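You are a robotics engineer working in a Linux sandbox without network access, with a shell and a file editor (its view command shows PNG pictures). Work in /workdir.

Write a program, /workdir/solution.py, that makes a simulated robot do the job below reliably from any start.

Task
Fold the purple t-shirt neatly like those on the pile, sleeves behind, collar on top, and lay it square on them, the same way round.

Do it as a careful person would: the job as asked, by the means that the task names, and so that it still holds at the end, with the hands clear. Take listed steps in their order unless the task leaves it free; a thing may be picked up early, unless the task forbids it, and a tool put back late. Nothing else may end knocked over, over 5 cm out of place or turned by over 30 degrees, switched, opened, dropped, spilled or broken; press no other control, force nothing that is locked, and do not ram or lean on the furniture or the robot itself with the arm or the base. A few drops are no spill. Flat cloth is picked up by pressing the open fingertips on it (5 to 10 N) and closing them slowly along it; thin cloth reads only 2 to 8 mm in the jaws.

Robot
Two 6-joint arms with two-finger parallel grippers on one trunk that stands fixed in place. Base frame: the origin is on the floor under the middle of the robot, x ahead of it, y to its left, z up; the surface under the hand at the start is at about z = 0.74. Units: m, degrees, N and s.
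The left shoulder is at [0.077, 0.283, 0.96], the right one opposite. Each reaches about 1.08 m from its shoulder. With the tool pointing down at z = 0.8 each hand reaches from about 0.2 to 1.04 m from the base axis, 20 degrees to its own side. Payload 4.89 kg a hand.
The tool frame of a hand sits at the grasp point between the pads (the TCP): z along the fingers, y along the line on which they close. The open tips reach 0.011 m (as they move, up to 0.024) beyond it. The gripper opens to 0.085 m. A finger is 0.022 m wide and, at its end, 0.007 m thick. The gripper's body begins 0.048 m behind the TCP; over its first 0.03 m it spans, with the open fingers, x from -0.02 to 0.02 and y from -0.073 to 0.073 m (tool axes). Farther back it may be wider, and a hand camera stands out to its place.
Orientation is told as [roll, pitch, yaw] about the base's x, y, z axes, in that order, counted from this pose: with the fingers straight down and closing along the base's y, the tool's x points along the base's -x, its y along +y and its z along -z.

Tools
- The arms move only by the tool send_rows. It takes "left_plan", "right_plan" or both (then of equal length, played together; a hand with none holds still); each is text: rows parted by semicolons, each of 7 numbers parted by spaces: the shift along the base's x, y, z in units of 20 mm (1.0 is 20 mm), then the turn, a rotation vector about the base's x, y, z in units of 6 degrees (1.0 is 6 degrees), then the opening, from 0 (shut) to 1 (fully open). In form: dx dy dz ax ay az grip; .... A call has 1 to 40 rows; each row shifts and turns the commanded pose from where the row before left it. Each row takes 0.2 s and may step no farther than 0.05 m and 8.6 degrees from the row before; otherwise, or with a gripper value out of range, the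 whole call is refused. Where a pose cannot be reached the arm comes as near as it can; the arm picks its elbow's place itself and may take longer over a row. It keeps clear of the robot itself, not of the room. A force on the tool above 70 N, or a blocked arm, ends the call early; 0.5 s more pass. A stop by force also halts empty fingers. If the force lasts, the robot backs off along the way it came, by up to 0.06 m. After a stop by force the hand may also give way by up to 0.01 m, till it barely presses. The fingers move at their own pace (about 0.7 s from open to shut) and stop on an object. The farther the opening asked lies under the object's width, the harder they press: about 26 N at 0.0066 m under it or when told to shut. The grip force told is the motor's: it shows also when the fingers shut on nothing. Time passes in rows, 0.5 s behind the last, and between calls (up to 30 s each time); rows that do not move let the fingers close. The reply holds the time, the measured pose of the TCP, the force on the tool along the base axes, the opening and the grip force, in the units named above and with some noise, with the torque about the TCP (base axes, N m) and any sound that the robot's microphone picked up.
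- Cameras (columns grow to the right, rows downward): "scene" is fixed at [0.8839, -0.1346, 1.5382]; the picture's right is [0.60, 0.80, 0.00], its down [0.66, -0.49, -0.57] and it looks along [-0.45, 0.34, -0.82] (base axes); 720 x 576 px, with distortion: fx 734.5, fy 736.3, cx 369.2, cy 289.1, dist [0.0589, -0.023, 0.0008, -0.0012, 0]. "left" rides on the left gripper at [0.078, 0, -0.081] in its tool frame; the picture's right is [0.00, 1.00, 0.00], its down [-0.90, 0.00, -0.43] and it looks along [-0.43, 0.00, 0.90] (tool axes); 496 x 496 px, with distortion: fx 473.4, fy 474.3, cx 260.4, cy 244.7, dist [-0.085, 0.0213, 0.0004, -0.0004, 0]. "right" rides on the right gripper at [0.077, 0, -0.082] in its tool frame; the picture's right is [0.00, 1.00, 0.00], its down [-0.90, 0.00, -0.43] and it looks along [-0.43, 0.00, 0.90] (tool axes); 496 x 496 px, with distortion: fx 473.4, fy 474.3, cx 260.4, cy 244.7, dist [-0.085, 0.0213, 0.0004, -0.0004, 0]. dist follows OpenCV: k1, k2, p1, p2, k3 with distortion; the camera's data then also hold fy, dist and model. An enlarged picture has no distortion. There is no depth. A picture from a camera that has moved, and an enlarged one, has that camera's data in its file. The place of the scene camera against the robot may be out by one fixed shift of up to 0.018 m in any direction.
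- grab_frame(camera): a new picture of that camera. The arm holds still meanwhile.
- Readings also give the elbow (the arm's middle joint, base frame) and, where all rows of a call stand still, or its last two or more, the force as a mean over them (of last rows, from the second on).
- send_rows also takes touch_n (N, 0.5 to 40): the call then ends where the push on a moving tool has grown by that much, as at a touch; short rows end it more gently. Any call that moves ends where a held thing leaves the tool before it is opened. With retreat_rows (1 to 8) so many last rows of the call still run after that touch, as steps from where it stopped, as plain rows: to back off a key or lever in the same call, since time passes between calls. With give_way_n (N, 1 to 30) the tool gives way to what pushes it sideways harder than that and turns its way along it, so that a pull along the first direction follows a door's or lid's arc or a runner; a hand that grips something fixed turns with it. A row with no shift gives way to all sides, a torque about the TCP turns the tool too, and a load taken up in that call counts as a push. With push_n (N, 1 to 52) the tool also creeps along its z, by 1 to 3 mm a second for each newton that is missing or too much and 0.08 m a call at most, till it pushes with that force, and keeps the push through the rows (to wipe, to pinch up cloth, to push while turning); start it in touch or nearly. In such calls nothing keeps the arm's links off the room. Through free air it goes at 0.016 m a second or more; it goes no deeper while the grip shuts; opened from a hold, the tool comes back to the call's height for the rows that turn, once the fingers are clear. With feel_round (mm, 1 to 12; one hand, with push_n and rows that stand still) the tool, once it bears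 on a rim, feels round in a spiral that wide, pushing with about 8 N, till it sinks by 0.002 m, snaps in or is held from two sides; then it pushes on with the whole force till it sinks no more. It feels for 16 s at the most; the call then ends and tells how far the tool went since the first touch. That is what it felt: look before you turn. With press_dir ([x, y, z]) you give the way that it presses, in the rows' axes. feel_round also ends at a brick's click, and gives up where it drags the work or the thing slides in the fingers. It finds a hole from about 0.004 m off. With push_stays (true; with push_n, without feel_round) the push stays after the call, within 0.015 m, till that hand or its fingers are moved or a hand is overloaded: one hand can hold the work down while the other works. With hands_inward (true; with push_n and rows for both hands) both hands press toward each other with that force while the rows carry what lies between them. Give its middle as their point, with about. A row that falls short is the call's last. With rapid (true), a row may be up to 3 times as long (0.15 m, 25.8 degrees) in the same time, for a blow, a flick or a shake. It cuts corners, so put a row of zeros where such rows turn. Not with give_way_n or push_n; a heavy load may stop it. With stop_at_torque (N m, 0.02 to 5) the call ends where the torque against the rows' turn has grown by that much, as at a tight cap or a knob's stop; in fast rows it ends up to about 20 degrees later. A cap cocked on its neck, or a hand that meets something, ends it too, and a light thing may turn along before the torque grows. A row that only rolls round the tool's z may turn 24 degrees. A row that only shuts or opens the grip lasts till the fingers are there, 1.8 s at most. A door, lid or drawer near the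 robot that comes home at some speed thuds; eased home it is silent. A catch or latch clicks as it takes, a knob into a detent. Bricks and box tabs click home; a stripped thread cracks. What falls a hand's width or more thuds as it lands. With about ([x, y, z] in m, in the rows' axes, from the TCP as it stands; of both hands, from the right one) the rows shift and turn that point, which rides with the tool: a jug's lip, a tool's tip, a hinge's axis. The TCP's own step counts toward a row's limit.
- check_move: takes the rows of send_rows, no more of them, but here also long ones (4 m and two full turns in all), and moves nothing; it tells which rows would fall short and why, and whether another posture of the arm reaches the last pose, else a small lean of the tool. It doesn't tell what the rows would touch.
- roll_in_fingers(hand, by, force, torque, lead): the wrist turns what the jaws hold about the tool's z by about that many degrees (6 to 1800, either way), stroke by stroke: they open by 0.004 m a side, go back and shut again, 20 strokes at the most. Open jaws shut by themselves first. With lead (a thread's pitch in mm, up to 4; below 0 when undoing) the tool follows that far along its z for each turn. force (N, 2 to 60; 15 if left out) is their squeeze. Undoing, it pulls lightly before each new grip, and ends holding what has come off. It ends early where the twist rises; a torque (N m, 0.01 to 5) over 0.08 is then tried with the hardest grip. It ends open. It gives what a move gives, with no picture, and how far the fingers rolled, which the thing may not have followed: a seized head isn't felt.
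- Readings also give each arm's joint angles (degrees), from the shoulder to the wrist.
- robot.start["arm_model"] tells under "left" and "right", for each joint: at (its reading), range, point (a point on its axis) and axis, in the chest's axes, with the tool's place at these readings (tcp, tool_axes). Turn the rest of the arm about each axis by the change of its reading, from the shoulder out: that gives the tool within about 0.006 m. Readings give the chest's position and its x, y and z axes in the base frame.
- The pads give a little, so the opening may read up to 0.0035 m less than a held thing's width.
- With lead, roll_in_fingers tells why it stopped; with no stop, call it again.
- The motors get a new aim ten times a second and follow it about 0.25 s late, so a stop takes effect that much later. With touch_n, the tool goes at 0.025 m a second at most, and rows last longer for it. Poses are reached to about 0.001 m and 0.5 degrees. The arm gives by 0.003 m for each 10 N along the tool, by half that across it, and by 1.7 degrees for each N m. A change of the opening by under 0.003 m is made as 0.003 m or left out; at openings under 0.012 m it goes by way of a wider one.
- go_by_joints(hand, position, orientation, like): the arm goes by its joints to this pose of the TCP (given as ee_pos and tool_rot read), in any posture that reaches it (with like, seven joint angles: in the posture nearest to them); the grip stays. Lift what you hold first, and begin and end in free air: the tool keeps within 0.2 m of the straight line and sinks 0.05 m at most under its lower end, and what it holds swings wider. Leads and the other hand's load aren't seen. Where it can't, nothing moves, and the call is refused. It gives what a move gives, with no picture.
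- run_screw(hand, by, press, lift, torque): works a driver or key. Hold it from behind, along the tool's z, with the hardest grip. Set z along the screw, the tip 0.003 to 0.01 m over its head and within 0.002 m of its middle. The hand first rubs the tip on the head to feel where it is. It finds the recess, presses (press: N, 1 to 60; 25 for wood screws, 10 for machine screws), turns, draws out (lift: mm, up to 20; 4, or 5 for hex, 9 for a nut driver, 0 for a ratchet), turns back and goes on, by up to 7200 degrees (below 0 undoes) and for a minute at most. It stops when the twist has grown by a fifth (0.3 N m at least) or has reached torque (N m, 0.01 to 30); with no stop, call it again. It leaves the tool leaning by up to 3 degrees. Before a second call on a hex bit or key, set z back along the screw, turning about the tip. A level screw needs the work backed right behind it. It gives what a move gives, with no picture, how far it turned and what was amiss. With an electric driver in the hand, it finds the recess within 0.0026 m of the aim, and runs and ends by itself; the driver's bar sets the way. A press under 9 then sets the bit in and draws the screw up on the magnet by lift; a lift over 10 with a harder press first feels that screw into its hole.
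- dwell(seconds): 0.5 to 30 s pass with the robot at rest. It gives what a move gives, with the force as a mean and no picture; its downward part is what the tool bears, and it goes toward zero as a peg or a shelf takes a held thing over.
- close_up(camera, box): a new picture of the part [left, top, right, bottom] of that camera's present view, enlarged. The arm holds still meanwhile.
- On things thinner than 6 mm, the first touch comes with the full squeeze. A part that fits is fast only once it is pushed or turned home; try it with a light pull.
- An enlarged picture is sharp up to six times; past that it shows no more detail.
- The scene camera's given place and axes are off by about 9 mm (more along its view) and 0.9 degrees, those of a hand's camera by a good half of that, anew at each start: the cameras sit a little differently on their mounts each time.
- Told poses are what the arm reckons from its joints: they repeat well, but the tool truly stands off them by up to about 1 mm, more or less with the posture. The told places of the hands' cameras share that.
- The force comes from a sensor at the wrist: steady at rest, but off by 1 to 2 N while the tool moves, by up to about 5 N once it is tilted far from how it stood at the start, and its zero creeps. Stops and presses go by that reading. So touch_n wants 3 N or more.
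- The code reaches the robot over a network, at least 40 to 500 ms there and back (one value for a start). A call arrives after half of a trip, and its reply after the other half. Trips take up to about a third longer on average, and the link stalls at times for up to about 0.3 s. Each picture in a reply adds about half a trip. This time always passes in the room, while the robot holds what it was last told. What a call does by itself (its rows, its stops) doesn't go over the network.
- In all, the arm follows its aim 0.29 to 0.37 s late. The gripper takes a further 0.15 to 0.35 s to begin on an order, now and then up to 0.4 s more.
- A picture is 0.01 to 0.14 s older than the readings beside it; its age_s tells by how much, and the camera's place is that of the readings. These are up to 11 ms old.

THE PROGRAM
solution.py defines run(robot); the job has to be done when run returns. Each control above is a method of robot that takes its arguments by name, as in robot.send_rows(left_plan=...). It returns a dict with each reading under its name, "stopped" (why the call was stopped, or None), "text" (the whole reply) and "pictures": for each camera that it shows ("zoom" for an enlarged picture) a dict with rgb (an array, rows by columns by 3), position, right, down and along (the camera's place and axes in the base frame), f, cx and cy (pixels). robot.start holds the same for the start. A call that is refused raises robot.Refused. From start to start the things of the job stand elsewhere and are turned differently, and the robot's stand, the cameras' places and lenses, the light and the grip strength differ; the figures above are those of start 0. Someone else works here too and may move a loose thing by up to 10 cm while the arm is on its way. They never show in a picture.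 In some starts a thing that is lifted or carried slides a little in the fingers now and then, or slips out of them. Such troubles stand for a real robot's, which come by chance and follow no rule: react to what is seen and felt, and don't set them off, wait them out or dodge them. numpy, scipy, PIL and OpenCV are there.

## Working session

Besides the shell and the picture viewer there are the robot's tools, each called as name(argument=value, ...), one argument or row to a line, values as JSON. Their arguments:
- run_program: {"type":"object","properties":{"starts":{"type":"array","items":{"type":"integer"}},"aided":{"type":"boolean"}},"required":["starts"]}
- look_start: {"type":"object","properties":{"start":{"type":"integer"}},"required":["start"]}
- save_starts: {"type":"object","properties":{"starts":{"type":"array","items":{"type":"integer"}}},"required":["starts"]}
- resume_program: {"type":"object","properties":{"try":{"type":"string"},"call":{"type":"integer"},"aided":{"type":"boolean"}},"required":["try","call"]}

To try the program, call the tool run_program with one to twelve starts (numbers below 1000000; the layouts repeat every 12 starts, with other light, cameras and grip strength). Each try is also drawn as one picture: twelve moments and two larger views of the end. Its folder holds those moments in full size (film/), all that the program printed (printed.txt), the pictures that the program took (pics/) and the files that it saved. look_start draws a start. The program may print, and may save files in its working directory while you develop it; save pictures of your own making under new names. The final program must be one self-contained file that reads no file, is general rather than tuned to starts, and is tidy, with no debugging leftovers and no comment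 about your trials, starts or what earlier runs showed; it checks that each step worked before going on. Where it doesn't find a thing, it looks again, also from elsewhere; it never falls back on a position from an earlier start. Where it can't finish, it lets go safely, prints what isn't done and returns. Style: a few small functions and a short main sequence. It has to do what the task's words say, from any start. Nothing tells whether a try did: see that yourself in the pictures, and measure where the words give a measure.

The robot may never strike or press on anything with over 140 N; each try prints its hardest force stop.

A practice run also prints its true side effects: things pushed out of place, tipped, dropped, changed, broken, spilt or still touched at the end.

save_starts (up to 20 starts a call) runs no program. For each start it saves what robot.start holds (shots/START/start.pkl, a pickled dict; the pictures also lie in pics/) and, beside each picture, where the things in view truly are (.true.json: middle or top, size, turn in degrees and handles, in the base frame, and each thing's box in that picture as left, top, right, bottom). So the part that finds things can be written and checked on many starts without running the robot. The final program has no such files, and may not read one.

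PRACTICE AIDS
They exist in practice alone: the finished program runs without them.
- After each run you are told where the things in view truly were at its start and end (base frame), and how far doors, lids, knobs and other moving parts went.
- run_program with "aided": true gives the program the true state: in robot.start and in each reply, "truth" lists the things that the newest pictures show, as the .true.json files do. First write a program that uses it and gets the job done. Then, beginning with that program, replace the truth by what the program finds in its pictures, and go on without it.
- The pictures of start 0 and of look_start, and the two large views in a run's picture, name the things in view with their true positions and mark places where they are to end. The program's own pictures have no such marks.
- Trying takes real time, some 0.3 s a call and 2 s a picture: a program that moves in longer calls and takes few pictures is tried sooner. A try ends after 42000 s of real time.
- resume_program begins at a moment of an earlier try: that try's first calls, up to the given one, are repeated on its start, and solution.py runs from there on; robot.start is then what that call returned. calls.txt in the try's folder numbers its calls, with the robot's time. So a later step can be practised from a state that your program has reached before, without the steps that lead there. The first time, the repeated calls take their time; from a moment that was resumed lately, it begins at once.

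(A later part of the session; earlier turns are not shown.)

```bash
cd /workdir; ls dev; wc -l dev/p*.py
```

```text
brief.py
build.sh
cal.py
digest.sh
e1.py
e2.py
e20.py
e21.py
e22.py
e3.py
e4.py
e5.py
ed.py
fake.py
fake2.py
fake3.py
hooks.py
lib0.py
lib1.py
mksaved.py
mkset.py
mont.py
p1_motion.py
p1_motion_v5.py
p1_motion_v6.py
p1_motion_v7.py
p1_motion_v8.py
p1_old.py
p1_v3.py
p1_v4.py
p2_v3.py
p2_v4.py
p2_vision.py
p2_vision_v5.py
p2_vision_v6.py
p2_vision_v7.py
p2_vision_v8.py
p3_old.py
p3_task.py
p3_task_v5.py
p3_task_v6.py
p3_task_v7.py
p3_task_v8.py
p3_v3.py
p3_v4.py
probe2.py
probe3.py
saved.py
show.py
t.py
t_bite.py
t_check.py
t_collar.py
t_corner.py
t_crease.py
t_done.py
t_drag.py
t_edge.py
t_finish.py
t_fit.py
t_fit2.py
t_grasp.py
t_heap.py
t_hem.py
t_hold.py
t_len.py
t_lie.py
t_lift.py
t_lift2.py
t_lift3.py
t_lost.py
t_r1.py
t_reach.py
t_site.py
t_stroke.py
t_true.py
t_vis.py
t_width.py
var1.py
var2.py
var3.py
var4.py
var5.py
var6.py
var7.py
var8.py
var9.py
vis.py
x1.py
x2.py
x3.py
x4.py
x5.py
x6.py
x6a.py
x6b.py
x6c.py
x6d.py
xlib.py
   152 dev/p1_motion.py
   145 dev/p1_motion_v5.py
   150 dev/p1_motion_v6.py
   150 dev/p1_motion_v7.py
   152 dev/p1_motion_v8.py
   133 dev/p1_old.py
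   137 dev/p1_v3.py
   138 dev/p1_v4.py
   262 dev/p2_v3.py
   267 dev/p2_v4.py
   291 dev/p2_vision.py
   278 dev/p2_vision_v5.py
   281 dev/p2_vision_v6.py
   286 dev/p2_vision_v7.py
   291 dev/p2_vision_v8.py
   376 dev/p3_old.py
   637 dev/p3_task.py
   550 dev/p3_task_v5.py
   585 dev/p3_task_v6.py
   601 dev/p3_task_v7.py
   621 dev/p3_task_v8.py
   428 dev/p3_v3.py
   474 dev/p3_v4.py
    22 dev/probe2.py
    31 dev/probe3.py
  7438 total
```

```bash
cd /workdir/dev; cat p1_motion.py
```

```text
"""Spread the loose purple t-shirt, fold it like those on the pile and lay it on them."""
import itertools
from collections import namedtuple
from contextlib import suppress

import cv2
import numpy as np
from scipy.ndimage import gaussian_filter1d, maximum_filter1d
from scipy.optimize import least_squares
from scipy.spatial.transform import Rotation

HANDS = ("left", "right")
SIDE = {"left": 1, "right": -1}
SHOULDER = {hand: np.array([0.06, 0.42 * SIDE[hand], 0.96]) for hand in HANDS}
UP = np.array([0.0, 0.0, 1.0])
TABLE = 0.74
TIPS = 0.024        # how far nearly shut fingertips reach beyond the TCP
STROKE = 0.085      # opening of the jaws at grip 1
REACH = 0.805       # longest distance from shoulder to wrist that is asked of an arm
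TRIES = 4           # of the whole job
ROUNDS = 22         # of looking at the loose shirt and draping it, over all tries


class Mishap(Exception):
    """A step did not have the effect that it should have."""


def unit(v):
    return np.asarray(v, float) / np.linalg.norm(v)


def left_of(v):
    return np.array([-v[1], v[0]])


def bearing(v):
    return np.degrees(np.arctan2(v[1], v[0]))


def heading(degrees):
    return np.array([np.cos(np.radians(degrees)), np.sin(np.radians(degrees))])


# ------------------------------------------------------------------ arms

def pose(xy, z, yaw, grip, tilt=(0, 0)):
    """Pose of the fingertips. They lean from straight down toward `tilt`, by its length in degrees."""
    return np.array([xy[0], xy[1], z, yaw, tilt[0], tilt[1], grip], float)


def turn_of(p):
    return Rotation.from_rotvec([p[5], -p[4], 0], degrees=True) * Rotation.from_euler("z", p[3], degrees=True)


def tcp_of(p):
    return p[:3] + turn_of(p).apply(TIPS * UP)


def raised(p, by):
    return p + [0, 0, by, 0, 0, 0, 0]


def shifted(p, by):
    return p + [*by, 0, 0, 0, 0, 0]


def gripping(p, grip):
    return np.append(p[:6], grip)


def arm_span(hand, p):
    """Distance from the shoulder to the first wrist joint at this pose."""
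    fingers = turn_of(p).apply(-UP)
    wrist = tcp_of(p) - 0.242 * fingers - SHOULDER[hand]
    offset = np.degrees(np.arcsin(min(1.0, 0.134 / np.linalg.norm(wrist[:2]))))
    normal = np.append(left_of(heading(bearing(wrist) + SIDE[hand] * offset)), 0)
    wrist -= 0.1 * unit(np.cross(fingers, normal))
    return np.linalg.norm(wrist - normal * (wrist @ normal))


def leaned(hand, p):
    """The pose with the fingers leaning outward as little as it takes to reach it, else the nearest one."""
    p, outward = p.copy(), unit(p[:2] - SHOULDER[hand][:2])
    while arm_span(hand, p) > REACH:
        lean = p[4:6] @ outward
        p += [0, 0, 0, 0, *outward, 0] if lean < 58 else [*-0.001 * outward, 0, 0, 0, 0, 0]
        p[2] = max(p[2], TABLE + 0.0016 * (lean - 40))      # keeps the hand's camera off the table
    return p


class Arms:
    """Moves the hands through poses and keeps the latest readings."""

    def __init__(self, robot):
        self.robot, self.readings = robot, dict(robot.start)
        self.grip = dict.fromkeys(HANDS, 1.0)

    def at(self, hand):
        turn = Rotation.from_euler("xyz", self.readings[hand + "_tool_rot"], degrees=True)
        fingers = turn.apply(-UP)
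        place = self.readings[hand + "_ee_pos"] + TIPS * fingers
        tilt = fingers[:2] * np.degrees(1 / np.sinc(np.arccos(min(1.0, -fingers[2])) / np.pi))
        p = pose(place, place[2], 0, self.grip[hand], tilt)
        p[3] = (turn_of(p).inv() * turn).as_rotvec(degrees=True)[2]
        return p

    def holds(self, hand):
        return self.grip[hand] == 0 and self.readings[hand + "_gripper_width"] > 0.0008

    def can(self, paths):
        """Whether the hands can go through these poses together without the robot meeting itself."""
        plans = {hand + "_plan": self.plan([self.at(hand)] + [leaned(hand, p) for p in path]) for hand, path in paths.items()}
        with suppress(self.robot.Refused):
            return "fall short" not in self.robot.check_move(**plans)["text"]
        return False

    def move(self, paths, step=0.046, **options):
        """Take the hands together through their lists of poses, each leg in one row or more."""
        rows = {hand: [self.at(hand)] for hand in paths}
        for leg in zip(*paths.values()):
            legs = {hand: (rows[hand][-1], goal) for hand, goal in zip(paths, leg)}
            count = max(1, *(int(np.ceil(np.linalg.norm(b[:3] - a[:3]) / step)) for a, b in legs.values()))
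            for count in range(count, count + 80):
                part = {hand: [leaned(hand, p) for p in np.linspace(a, b, count + 1)[1:]]
                        for hand, (a, b) in legs.items()}
                if all(np.linalg.norm(np.diff([rows[hand][-1]] + part[hand], axis=0)[:, 3:6], axis=1).max() < 8.2
                       for hand in paths):
                    break
            for hand in paths:
                rows[hand] += part[hand]
        for first in range(0, len(rows[hand]) - 1, 40):
            plans = {hand + "_plan": self.plan(rows[hand][first:first + 41]) for hand in paths}
            try:
                self.readings.update(self.robot.send_rows(**plans, **options))
            except self.robot.Refused as refusal:
                raise Mishap(refusal) from refusal
            self.grip.update({hand: rows[hand][first:first + 41][-1][6] for hand in paths})
            stopped = self.readings["stopped"]
            if stopped and "as much as was asked" in stopped:
                return
            if stopped:
                raise Mishap(stopped)
        if any(np.linalg.norm(self.at(hand)[:3] - rows[hand][-1][:3]) > 0.03 for hand in paths):
            raise Mishap("a hand fell short of its goal")

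    @staticmethod
    def plan(poses):
        rows = [[*(tcp_of(b) - tcp_of(a)) / 0.02, *(turn_of(b) * turn_of(a).inv()).as_rotvec(degrees=True) / 6, b[6]]
                for a, b in zip(poses, poses[1:])]
        return "; ".join(" ".join(f"{v:.4f}" for v in row) for row in rows)
```

```bash
cd /workdir/dev; cat p2_vision.py
```

```text
# ------------------------------------------------------------------ cameras

CELL = 0.001                        # maps of the table: rows run along x, columns along y
ORIGIN = np.array([0.1, -1.15])
MAP_SHAPE = (1150, 1950)

View = namedtuple("View", "rgb seen purple")


def places(cells):
    return ORIGIN + CELL * np.asarray(cells, float)


def cells(points):
    return np.clip(np.round((np.asarray(points) - ORIGIN) / CELL).astype(int), 0, np.array(MAP_SHAPE) - 1)


def grown(mask, margin):
    return cv2.distanceTransform(np.uint8(~mask), cv2.DIST_L2, 3) <= margin / CELL


def filled(polygon):
    return cv2.fillPoly(np.zeros(MAP_SHAPE, np.uint8), [np.int32(cells(polygon)[:, ::-1])], 1) > 0


def axes(picture):
    return np.array([picture["right"], picture["down"], picture["along"]])


def lens(picture):
    matrix = [[picture["f"], 0, picture["cx"]], [0, picture["fy"], picture["cy"]], [0, 0, 1]]
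    return np.array(matrix), np.asarray(picture["dist"], float)


def corrected(picture, error):
    """The picture with its camera shifted and turned in its own axes."""
    right, down, along = Rotation.from_rotvec(error[3:]).as_matrix() @ axes(picture)
    return dict(picture, position=picture["position"] + error[:3] @ axes(picture), right=right, down=down, along=along)


def finger_mask(picture, hand_pose, width):
    """The pixels that the fingers leave free."""
    free = np.zeros(picture["rgb"].shape[:2], np.uint8)
    free[2:-2, 2:-2] = 255
    tip = TIPS + 0.003 - 0.013 * (width / STROKE) ** 2
    for side in (-1, 1):
        box = [(x, side * (width / 2 + y), -z) for x in (-0.014, 0.014)
               for y, z in ((-0.003, tip), (0.014, tip), (-0.003, -0.03), (0.05, -0.02))]
        rays = (turn_of(hand_pose).apply(box) + tcp_of(hand_pose) - picture["position"]) @ axes(picture).T
        pixels = (rays / rays[:, 2:]) @ lens(picture)[0][:2].T
        cv2.fillConvexPoly(free, cv2.convexHull(np.int32(pixels)), 0)
    return free


def top_view(picture, height):
    """The picture as a map of the level plane at this height."""
    to_ray = axes(picture) @ np.column_stack([(0, CELL, 0), (CELL, 0, 0), np.append(ORIGIN, height) - picture["position"]])
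    u, v = cv2.initUndistortRectifyMap(*lens(picture), None, np.linalg.inv(to_ray), MAP_SHAPE[::-1], cv2.CV_32FC1)
    red, green, blue = cv2.split(np.log(cv2.GaussianBlur(np.float32(picture["rgb"]), (0, 0), 0.8) + 6))
    magenta = red + blue - 2 * green
    magenta -= np.percentile(magenta[(picture["free"] > 0) & (green >= np.percentile(green[picture["free"] > 0], 70))], 30)
    purple = np.float32((magenta > 0.2) & (blue > red - 0.25))
    seen = cv2.remap(picture["free"], u, v, cv2.INTER_LINEAR) == 255
    return View(cv2.remap(picture["rgb"], u, v, cv2.INTER_CUBIC), seen, seen & (cv2.remap(purple, u, v, cv2.INTER_LINEAR) > 0.5))


def mosaic(pictures, height):
    """One map from several pictures; the earlier ones count where they overlap."""
    rgb, seen, purple = top_view(pictures[0], height)
    for picture in pictures[1:]:
        view = top_view(picture, height)
        new, shared = view.seen & ~seen, view.seen & seen
        gain = (rgb[shared].sum() + 1) / (view.rgb[shared].sum() + 1)
        rgb[new], seen[new], purple[new] = np.minimum(view.rgb[new] * gain, 255), True, view.purple[new]
    return View(rgb, seen, purple)


def features(picture):
    grey = cv2.GaussianBlur(cv2.cvtColor(picture["rgb"], cv2.COLOR_RGB2GRAY), (0, 0), 0.7)
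    sift = cv2.SIFT_create(1500, contrastThreshold=0.02, enable_precise_upscale=True)
    keys, descriptors = sift.detectAndCompute(cv2.createCLAHE(3, (4, 4)).apply(grey), picture["free"])
    rays = cv2.undistortPoints(np.array([[key.pt] for key in keys]), *lens(picture))[:, 0]
    return np.column_stack([rays, np.ones(len(rays))]), descriptors


def crossing(a, b, rays_a, rays_b):
    """By how much matched rays of two pictures miss each other, where, and how far off."""
    da, db, base = rays_a @ axes(a), rays_b @ axes(b), b["position"] - a["position"]
    normal = np.cross(da, db)
    size = np.linalg.norm(normal, axis=1)
    along_a, along_b = (np.sum(np.cross(base, d) * normal, axis=1) / size ** 2 for d in (db, da))
    return normal @ base / size, a["position"] + da * along_a[:, None], np.hypot(along_a, along_b)


def mounting_error(pictures):
    """The correction of a hand camera that makes its pictures agree, and how many matches bear it out."""
    found, pairs = [features(picture) for picture in pictures], []
    for i, j in itertools.combinations(range(len(pictures)), 2):
        matches = [(a.queryIdx, a.trainIdx) for a, b in cv2.BFMatcher().knnMatch(found[i][1], found[j][1], 2)
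                   if a.distance < 0.8 * b.distance]
        if matches:
            rays_a, rays_b = (found[k][0][index] for k, index in zip((i, j), np.transpose(matches)))
            miss, point, distance = crossing(pictures[i], pictures[j], rays_a, rays_b)
            good = (abs(miss) < 0.025) & (abs(point[:, 2] - TABLE - 0.03) < 0.09)
            pairs.append((i, j, rays_a[good], rays_b[good], pictures[i]["f"] / distance[good]))
    spread = np.repeat([0.004, 0.008], 3)

    def misses(x):
        moved = [corrected(picture, x * spread) for picture in pictures]
        return np.concatenate([crossing(moved[i], moved[j], a, b)[0] * scale for i, j, a, b, scale in pairs] + [x / 2])

    fit = least_squares(misses, least_squares(misses, np.zeros(6), loss="soft_l1").x, loss="cauchy", f_scale=0.5)
    return fit.x * spread, np.sum(abs(fit.fun) < 1)


# ------------------------------------------------------------------ shapes on the table

class Frame(namedtuple("Frame", "origin axis")):
    """Coordinates on the table: along a shirt toward its collar, and to the left of that."""

    def world(self, local):
        return self.origin + np.asarray(local) @ [self.axis, left_of(self.axis)]

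    def local(self, world):
        return (np.asarray(world) - self.origin) @ np.transpose([self.axis, left_of(self.axis)])


class Pile(namedtuple("Pile", "frame length width")):
    def outline(self):
        return self.frame.world(np.array([(-1, -1), (-1, 1), (1, 1), (1, -1)]) * (self.length / 2, self.width / 2))


def blobs(mask, least):
    """The connected parts of a mask with at least this area, the largest first."""
    _, labels, stats, _ = cv2.connectedComponentsWithStats(np.uint8(mask))
    areas = stats[:, cv2.CC_STAT_AREA] * CELL ** 2
    return [labels == i for i in np.argsort(-areas) if i and areas[i] >= least]


def solid(mask):
    """The mask without specks and holes."""
    mask = cv2.morphologyEx(np.uint8(mask), cv2.MORPH_OPEN, np.ones((3, 3), np.uint8))
    outlines = cv2.findContours(mask, cv2.RETR_EXTERNAL, cv2.CHAIN_APPROX_NONE)[0]
    return cv2.drawContours(np.zeros_like(mask), [c for c in outlines if len(c) > 150], -1, 1, -1) > 0


def points_of(mask):
    return places(np.argwhere(mask))


def outline(mask):
    """The rim of a blob, counterclockwise, a point every 2 mm."""
    rim = max(cv2.findContours(np.uint8(mask), cv2.RETR_EXTERNAL, cv2.CHAIN_APPROX_NONE)[0], key=len)
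    rim = gaussian_filter1d(places(rim[:, 0, ::-1]), 2, axis=0, mode="wrap")
    rim = rim if cv2.contourArea(np.float32(rim), oriented=True) > 0 else rim[::-1]
    run = np.append(0, np.cumsum(np.linalg.norm(np.diff(rim, axis=0), axis=1)))
    return np.column_stack([np.interp(np.arange(0, run[-1], 0.002), run, c) for c in rim.T])


def flowers(view, region):
    """The orange centres of the prints within a region."""
    red, green, blue = cv2.split(np.float32(view.rgb) + 6)
    orange = region & (red > 2 * blue) & (green > 1.4 * blue)
    return [points_of(blob).mean(axis=0) for blob in blobs(orange, 0.00008)]


def print_on(view, cloth):
    """The white print on a piece of cloth."""
    _, green, blue = cv2.split(cv2.GaussianBlur(np.float32(view.rgb), (0, 0), 1.5) + 6)
    return (green / blue > 1.13 * np.median((green / blue)[cloth & view.purple])) & ~grown(~cloth, 0.006)


def petal_area(view, flower):
    """How much of a flower's petals shows."""
    return np.sum(print_on(view, solid(view.purple)) & grown(filled([flower]), 0.052)) * CELL ** 2


def box_around(points, axis, swing):
    """The tightest box around points whose length lies within `swing` degrees of `axis`."""
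    best = None
    for angle in bearing(axis) + np.arange(-swing, swing + 0.1, 0.5):
        low, high = np.percentile(Frame(np.zeros(2), heading(angle)).local(points), [0.5, 99.5], axis=0)
        if best is None or np.prod(high - low) < best[0]:
            best = np.prod(high - low), Frame(Frame(np.zeros(2), heading(angle)).world((low + high) / 2), heading(angle)), high - low
    return best[1], *best[2]


def chests(view, cloth):
    """A frame at each flower on the cloth, pointing away from the writing under it."""
    for flower in flowers(view, cloth):
        light = points_of(print_on(view, cloth & grown(filled([flower]), 0.12))) - flower
        script = light[abs(np.linalg.norm(light, axis=1) - 0.072) < 0.022]
        if len(script) >= 50:
            yield Frame(flower, -unit(script.mean(axis=0)))


def read_folded(cloth, frame):
    """The folded shirt around a chest's frame, as a Pile, and how well it fills its box."""
    points = points_of(cloth)[::7]
    for margin in (0.02, 0.008):
        local = frame.local(points)
        near = (abs(local[:, 0] - 0.03) < 0.115 + margin) & (abs(local[:, 1]) < 0.095 + margin)
        box, length, width = box_around(points[near], frame.axis, 12)
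        frame = frame._replace(axis=box.axis)
    return Pile(box, length, width), near.sum() * 7 * CELL ** 2 / (length * width)


def table_edge(view, start, direction):
    """How far the table goes from a point, along the base's x or y: to the first sharp straight edge."""
    level = np.log(cv2.GaussianBlur(np.float32(view.rgb).mean(axis=2), (0, 0), 1.5) + 6)
    level[~view.seen | grown(view.purple, 0.02)] = np.nan
    run = np.arange(0, 0.9, 0.002)
    grid = np.stack(np.meshgrid(run, np.arange(-0.2, 0.2, 0.004), indexing="ij"), axis=-1)
    rows, columns = np.moveaxis(cells(Frame(start, np.asarray(direction, float)).world(grid)), -1, 0)
    steps = level[rows[:-5], columns[:-5]] - level[rows[5:], columns[5:]]
    for distance, step, seen in zip(run, steps, view.seen[rows, columns]):
        step = step[~np.isnan(step)]
        if seen.mean() < 0.1 or len(step) > 20 and np.median(step) > 0.3:
            break
    return distance + 0.005


# ------------------------------------------------------------------ reading the loose shirt

LENGTH, HALF_WIDTH = 0.43, 0.155
HALF_SHAPE = [(0, HALF_WIDTH), (0.255, HALF_WIDTH), (0.25, 0.19), (0.335, 0.23), (0.39, 0.118), (LENGTH, 0.05), (0.415, 0.02)]
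SHAPE = np.array(HALF_SHAPE + [(a, -b) for a, b in reversed(HALF_SHAPE)])
SAMPLES = points_of(filled(SHAPE + (0.5, 0)))[::37] - (0.5, 0)

Corner = namedtuple("Corner", "index place inward angle")
Lie = namedtuple("Lie", "frame hem span bluntness fit")


def bends(rim, reach):
    """The inner angle at each point of a rim, between those that many points away, and the way that halves it."""
    back, ahead = (bearing((np.roll(rim, shift, axis=0) - rim).T) for shift in (reach, -reach))
    angle = (back - ahead) % 360
    return angle, heading(ahead + angle / 2).T


def corners(rim):
    """The convex corners of a rim."""
    angle, inward = bends(rim, 14)
    sharpest = np.min([np.roll(angle, shift) for shift in range(-12, 13)], axis=0)
    return [Corner(i, rim[i], inward[i], angle[i]) for i in np.flatnonzero((angle == sharpest) & (angle < 152))]


def stitching(view, rim):
    """For each point of a rim, how clearly a thin dark line runs beside it as on a hem."""
    grey = np.log(np.float32(view.rgb).mean(axis=2) + 6)
    along = np.roll(rim, -5, axis=0) - np.roll(rim, 5, axis=0)
    inward = left_of(along.T).T / np.linalg.norm(along, axis=1)[:, None]
    depths = np.arange(0.005, 0.0285, 0.001)
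    rows, columns = np.moveaxis(np.float32((rim[:, None] + depths[:, None] * inward[:, None] - ORIGIN) / CELL), -1, 0)
    band = gaussian_filter1d(cv2.remap(grey, columns, rows, cv2.INTER_LINEAR), 4, axis=0, mode="wrap")
    dips = np.minimum(band[:, :-8], band[:, 8:]) - band[:, 4:-4]
    return np.clip(dips[:, 2:-3].max(axis=1) / 0.05, 0, 1)


def stitched_edge(view, rim):
    """The two corners between which a crumpled shirt shows a straight piece of hem, if it does."""
    stitches, found = stitching(view, rim), []
    for a, b in itertools.permutations(corners(rim), 2):
        count, span = (b.index - a.index) % len(rim), np.linalg.norm(a.place - b.place)
        if 0.18 < span < 0.34 and count * 0.002 < 1.1 * span:
            found.append((np.roll(stitches, -a.index)[:count].mean(), [a, b]))
    score, pair = max(found, key=lambda item: item[0], default=(0, None))
    return pair if score > 0.68 else None


def best_fit(shirt, centre, axis):
    """The frame along this axis in which the flat shape agrees best with the shirt, and their overlap."""
    shifts = itertools.product(np.linspace(-0.03, 0.03, 5), np.linspace(-0.015, 0.015, 3))
    frames = [Frame(Frame(centre, axis).world(shift - SAMPLES.mean(axis=0)), axis) for shift in shifts]
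    shared = [shirt[tuple(cells(frame.world(SAMPLES)).T)].sum() for frame in frames]
    return frames[np.argmax(shared)], max(shared) / (np.count_nonzero(shirt) / 37 + len(SAMPLES) - max(shared))


def read_lie(view, shirt):
    """How the shirt lies, judged by its outline and the hem's stitching; None while it is too crumpled."""
    rim, centre = outline(shirt), points_of(shirt).mean(axis=0)
    stitches, found = stitching(view, rim), []
    frames, fits = zip(*(best_fit(shirt, centre, heading(angle)) for angle in range(0, 360, 5)))
    for frame, fit, peak in zip(frames, fits, maximum_filter1d(fits, 9, mode="wrap")):
        a, b = (np.argmax(frame.local(rim) @ (-1, 0.8 * side)) for side in (1, -1))
        span = np.linalg.norm(rim[a] - rim[b])
        if fit == peak > 0.6 and 0.17 < span < 0.34:
            score = fit + 0.35 * np.roll(stitches, -a)[:(b - a) % len(rim)].mean()
            found.append((score, Lie(frame, rim[[a, b]], span, bends(rim, 25)[0][[a, b]].max(), fit)))
    score, lie = max(found, key=lambda item: item[0], default=(0, None))
    return lie if score > 0.87 else None
```

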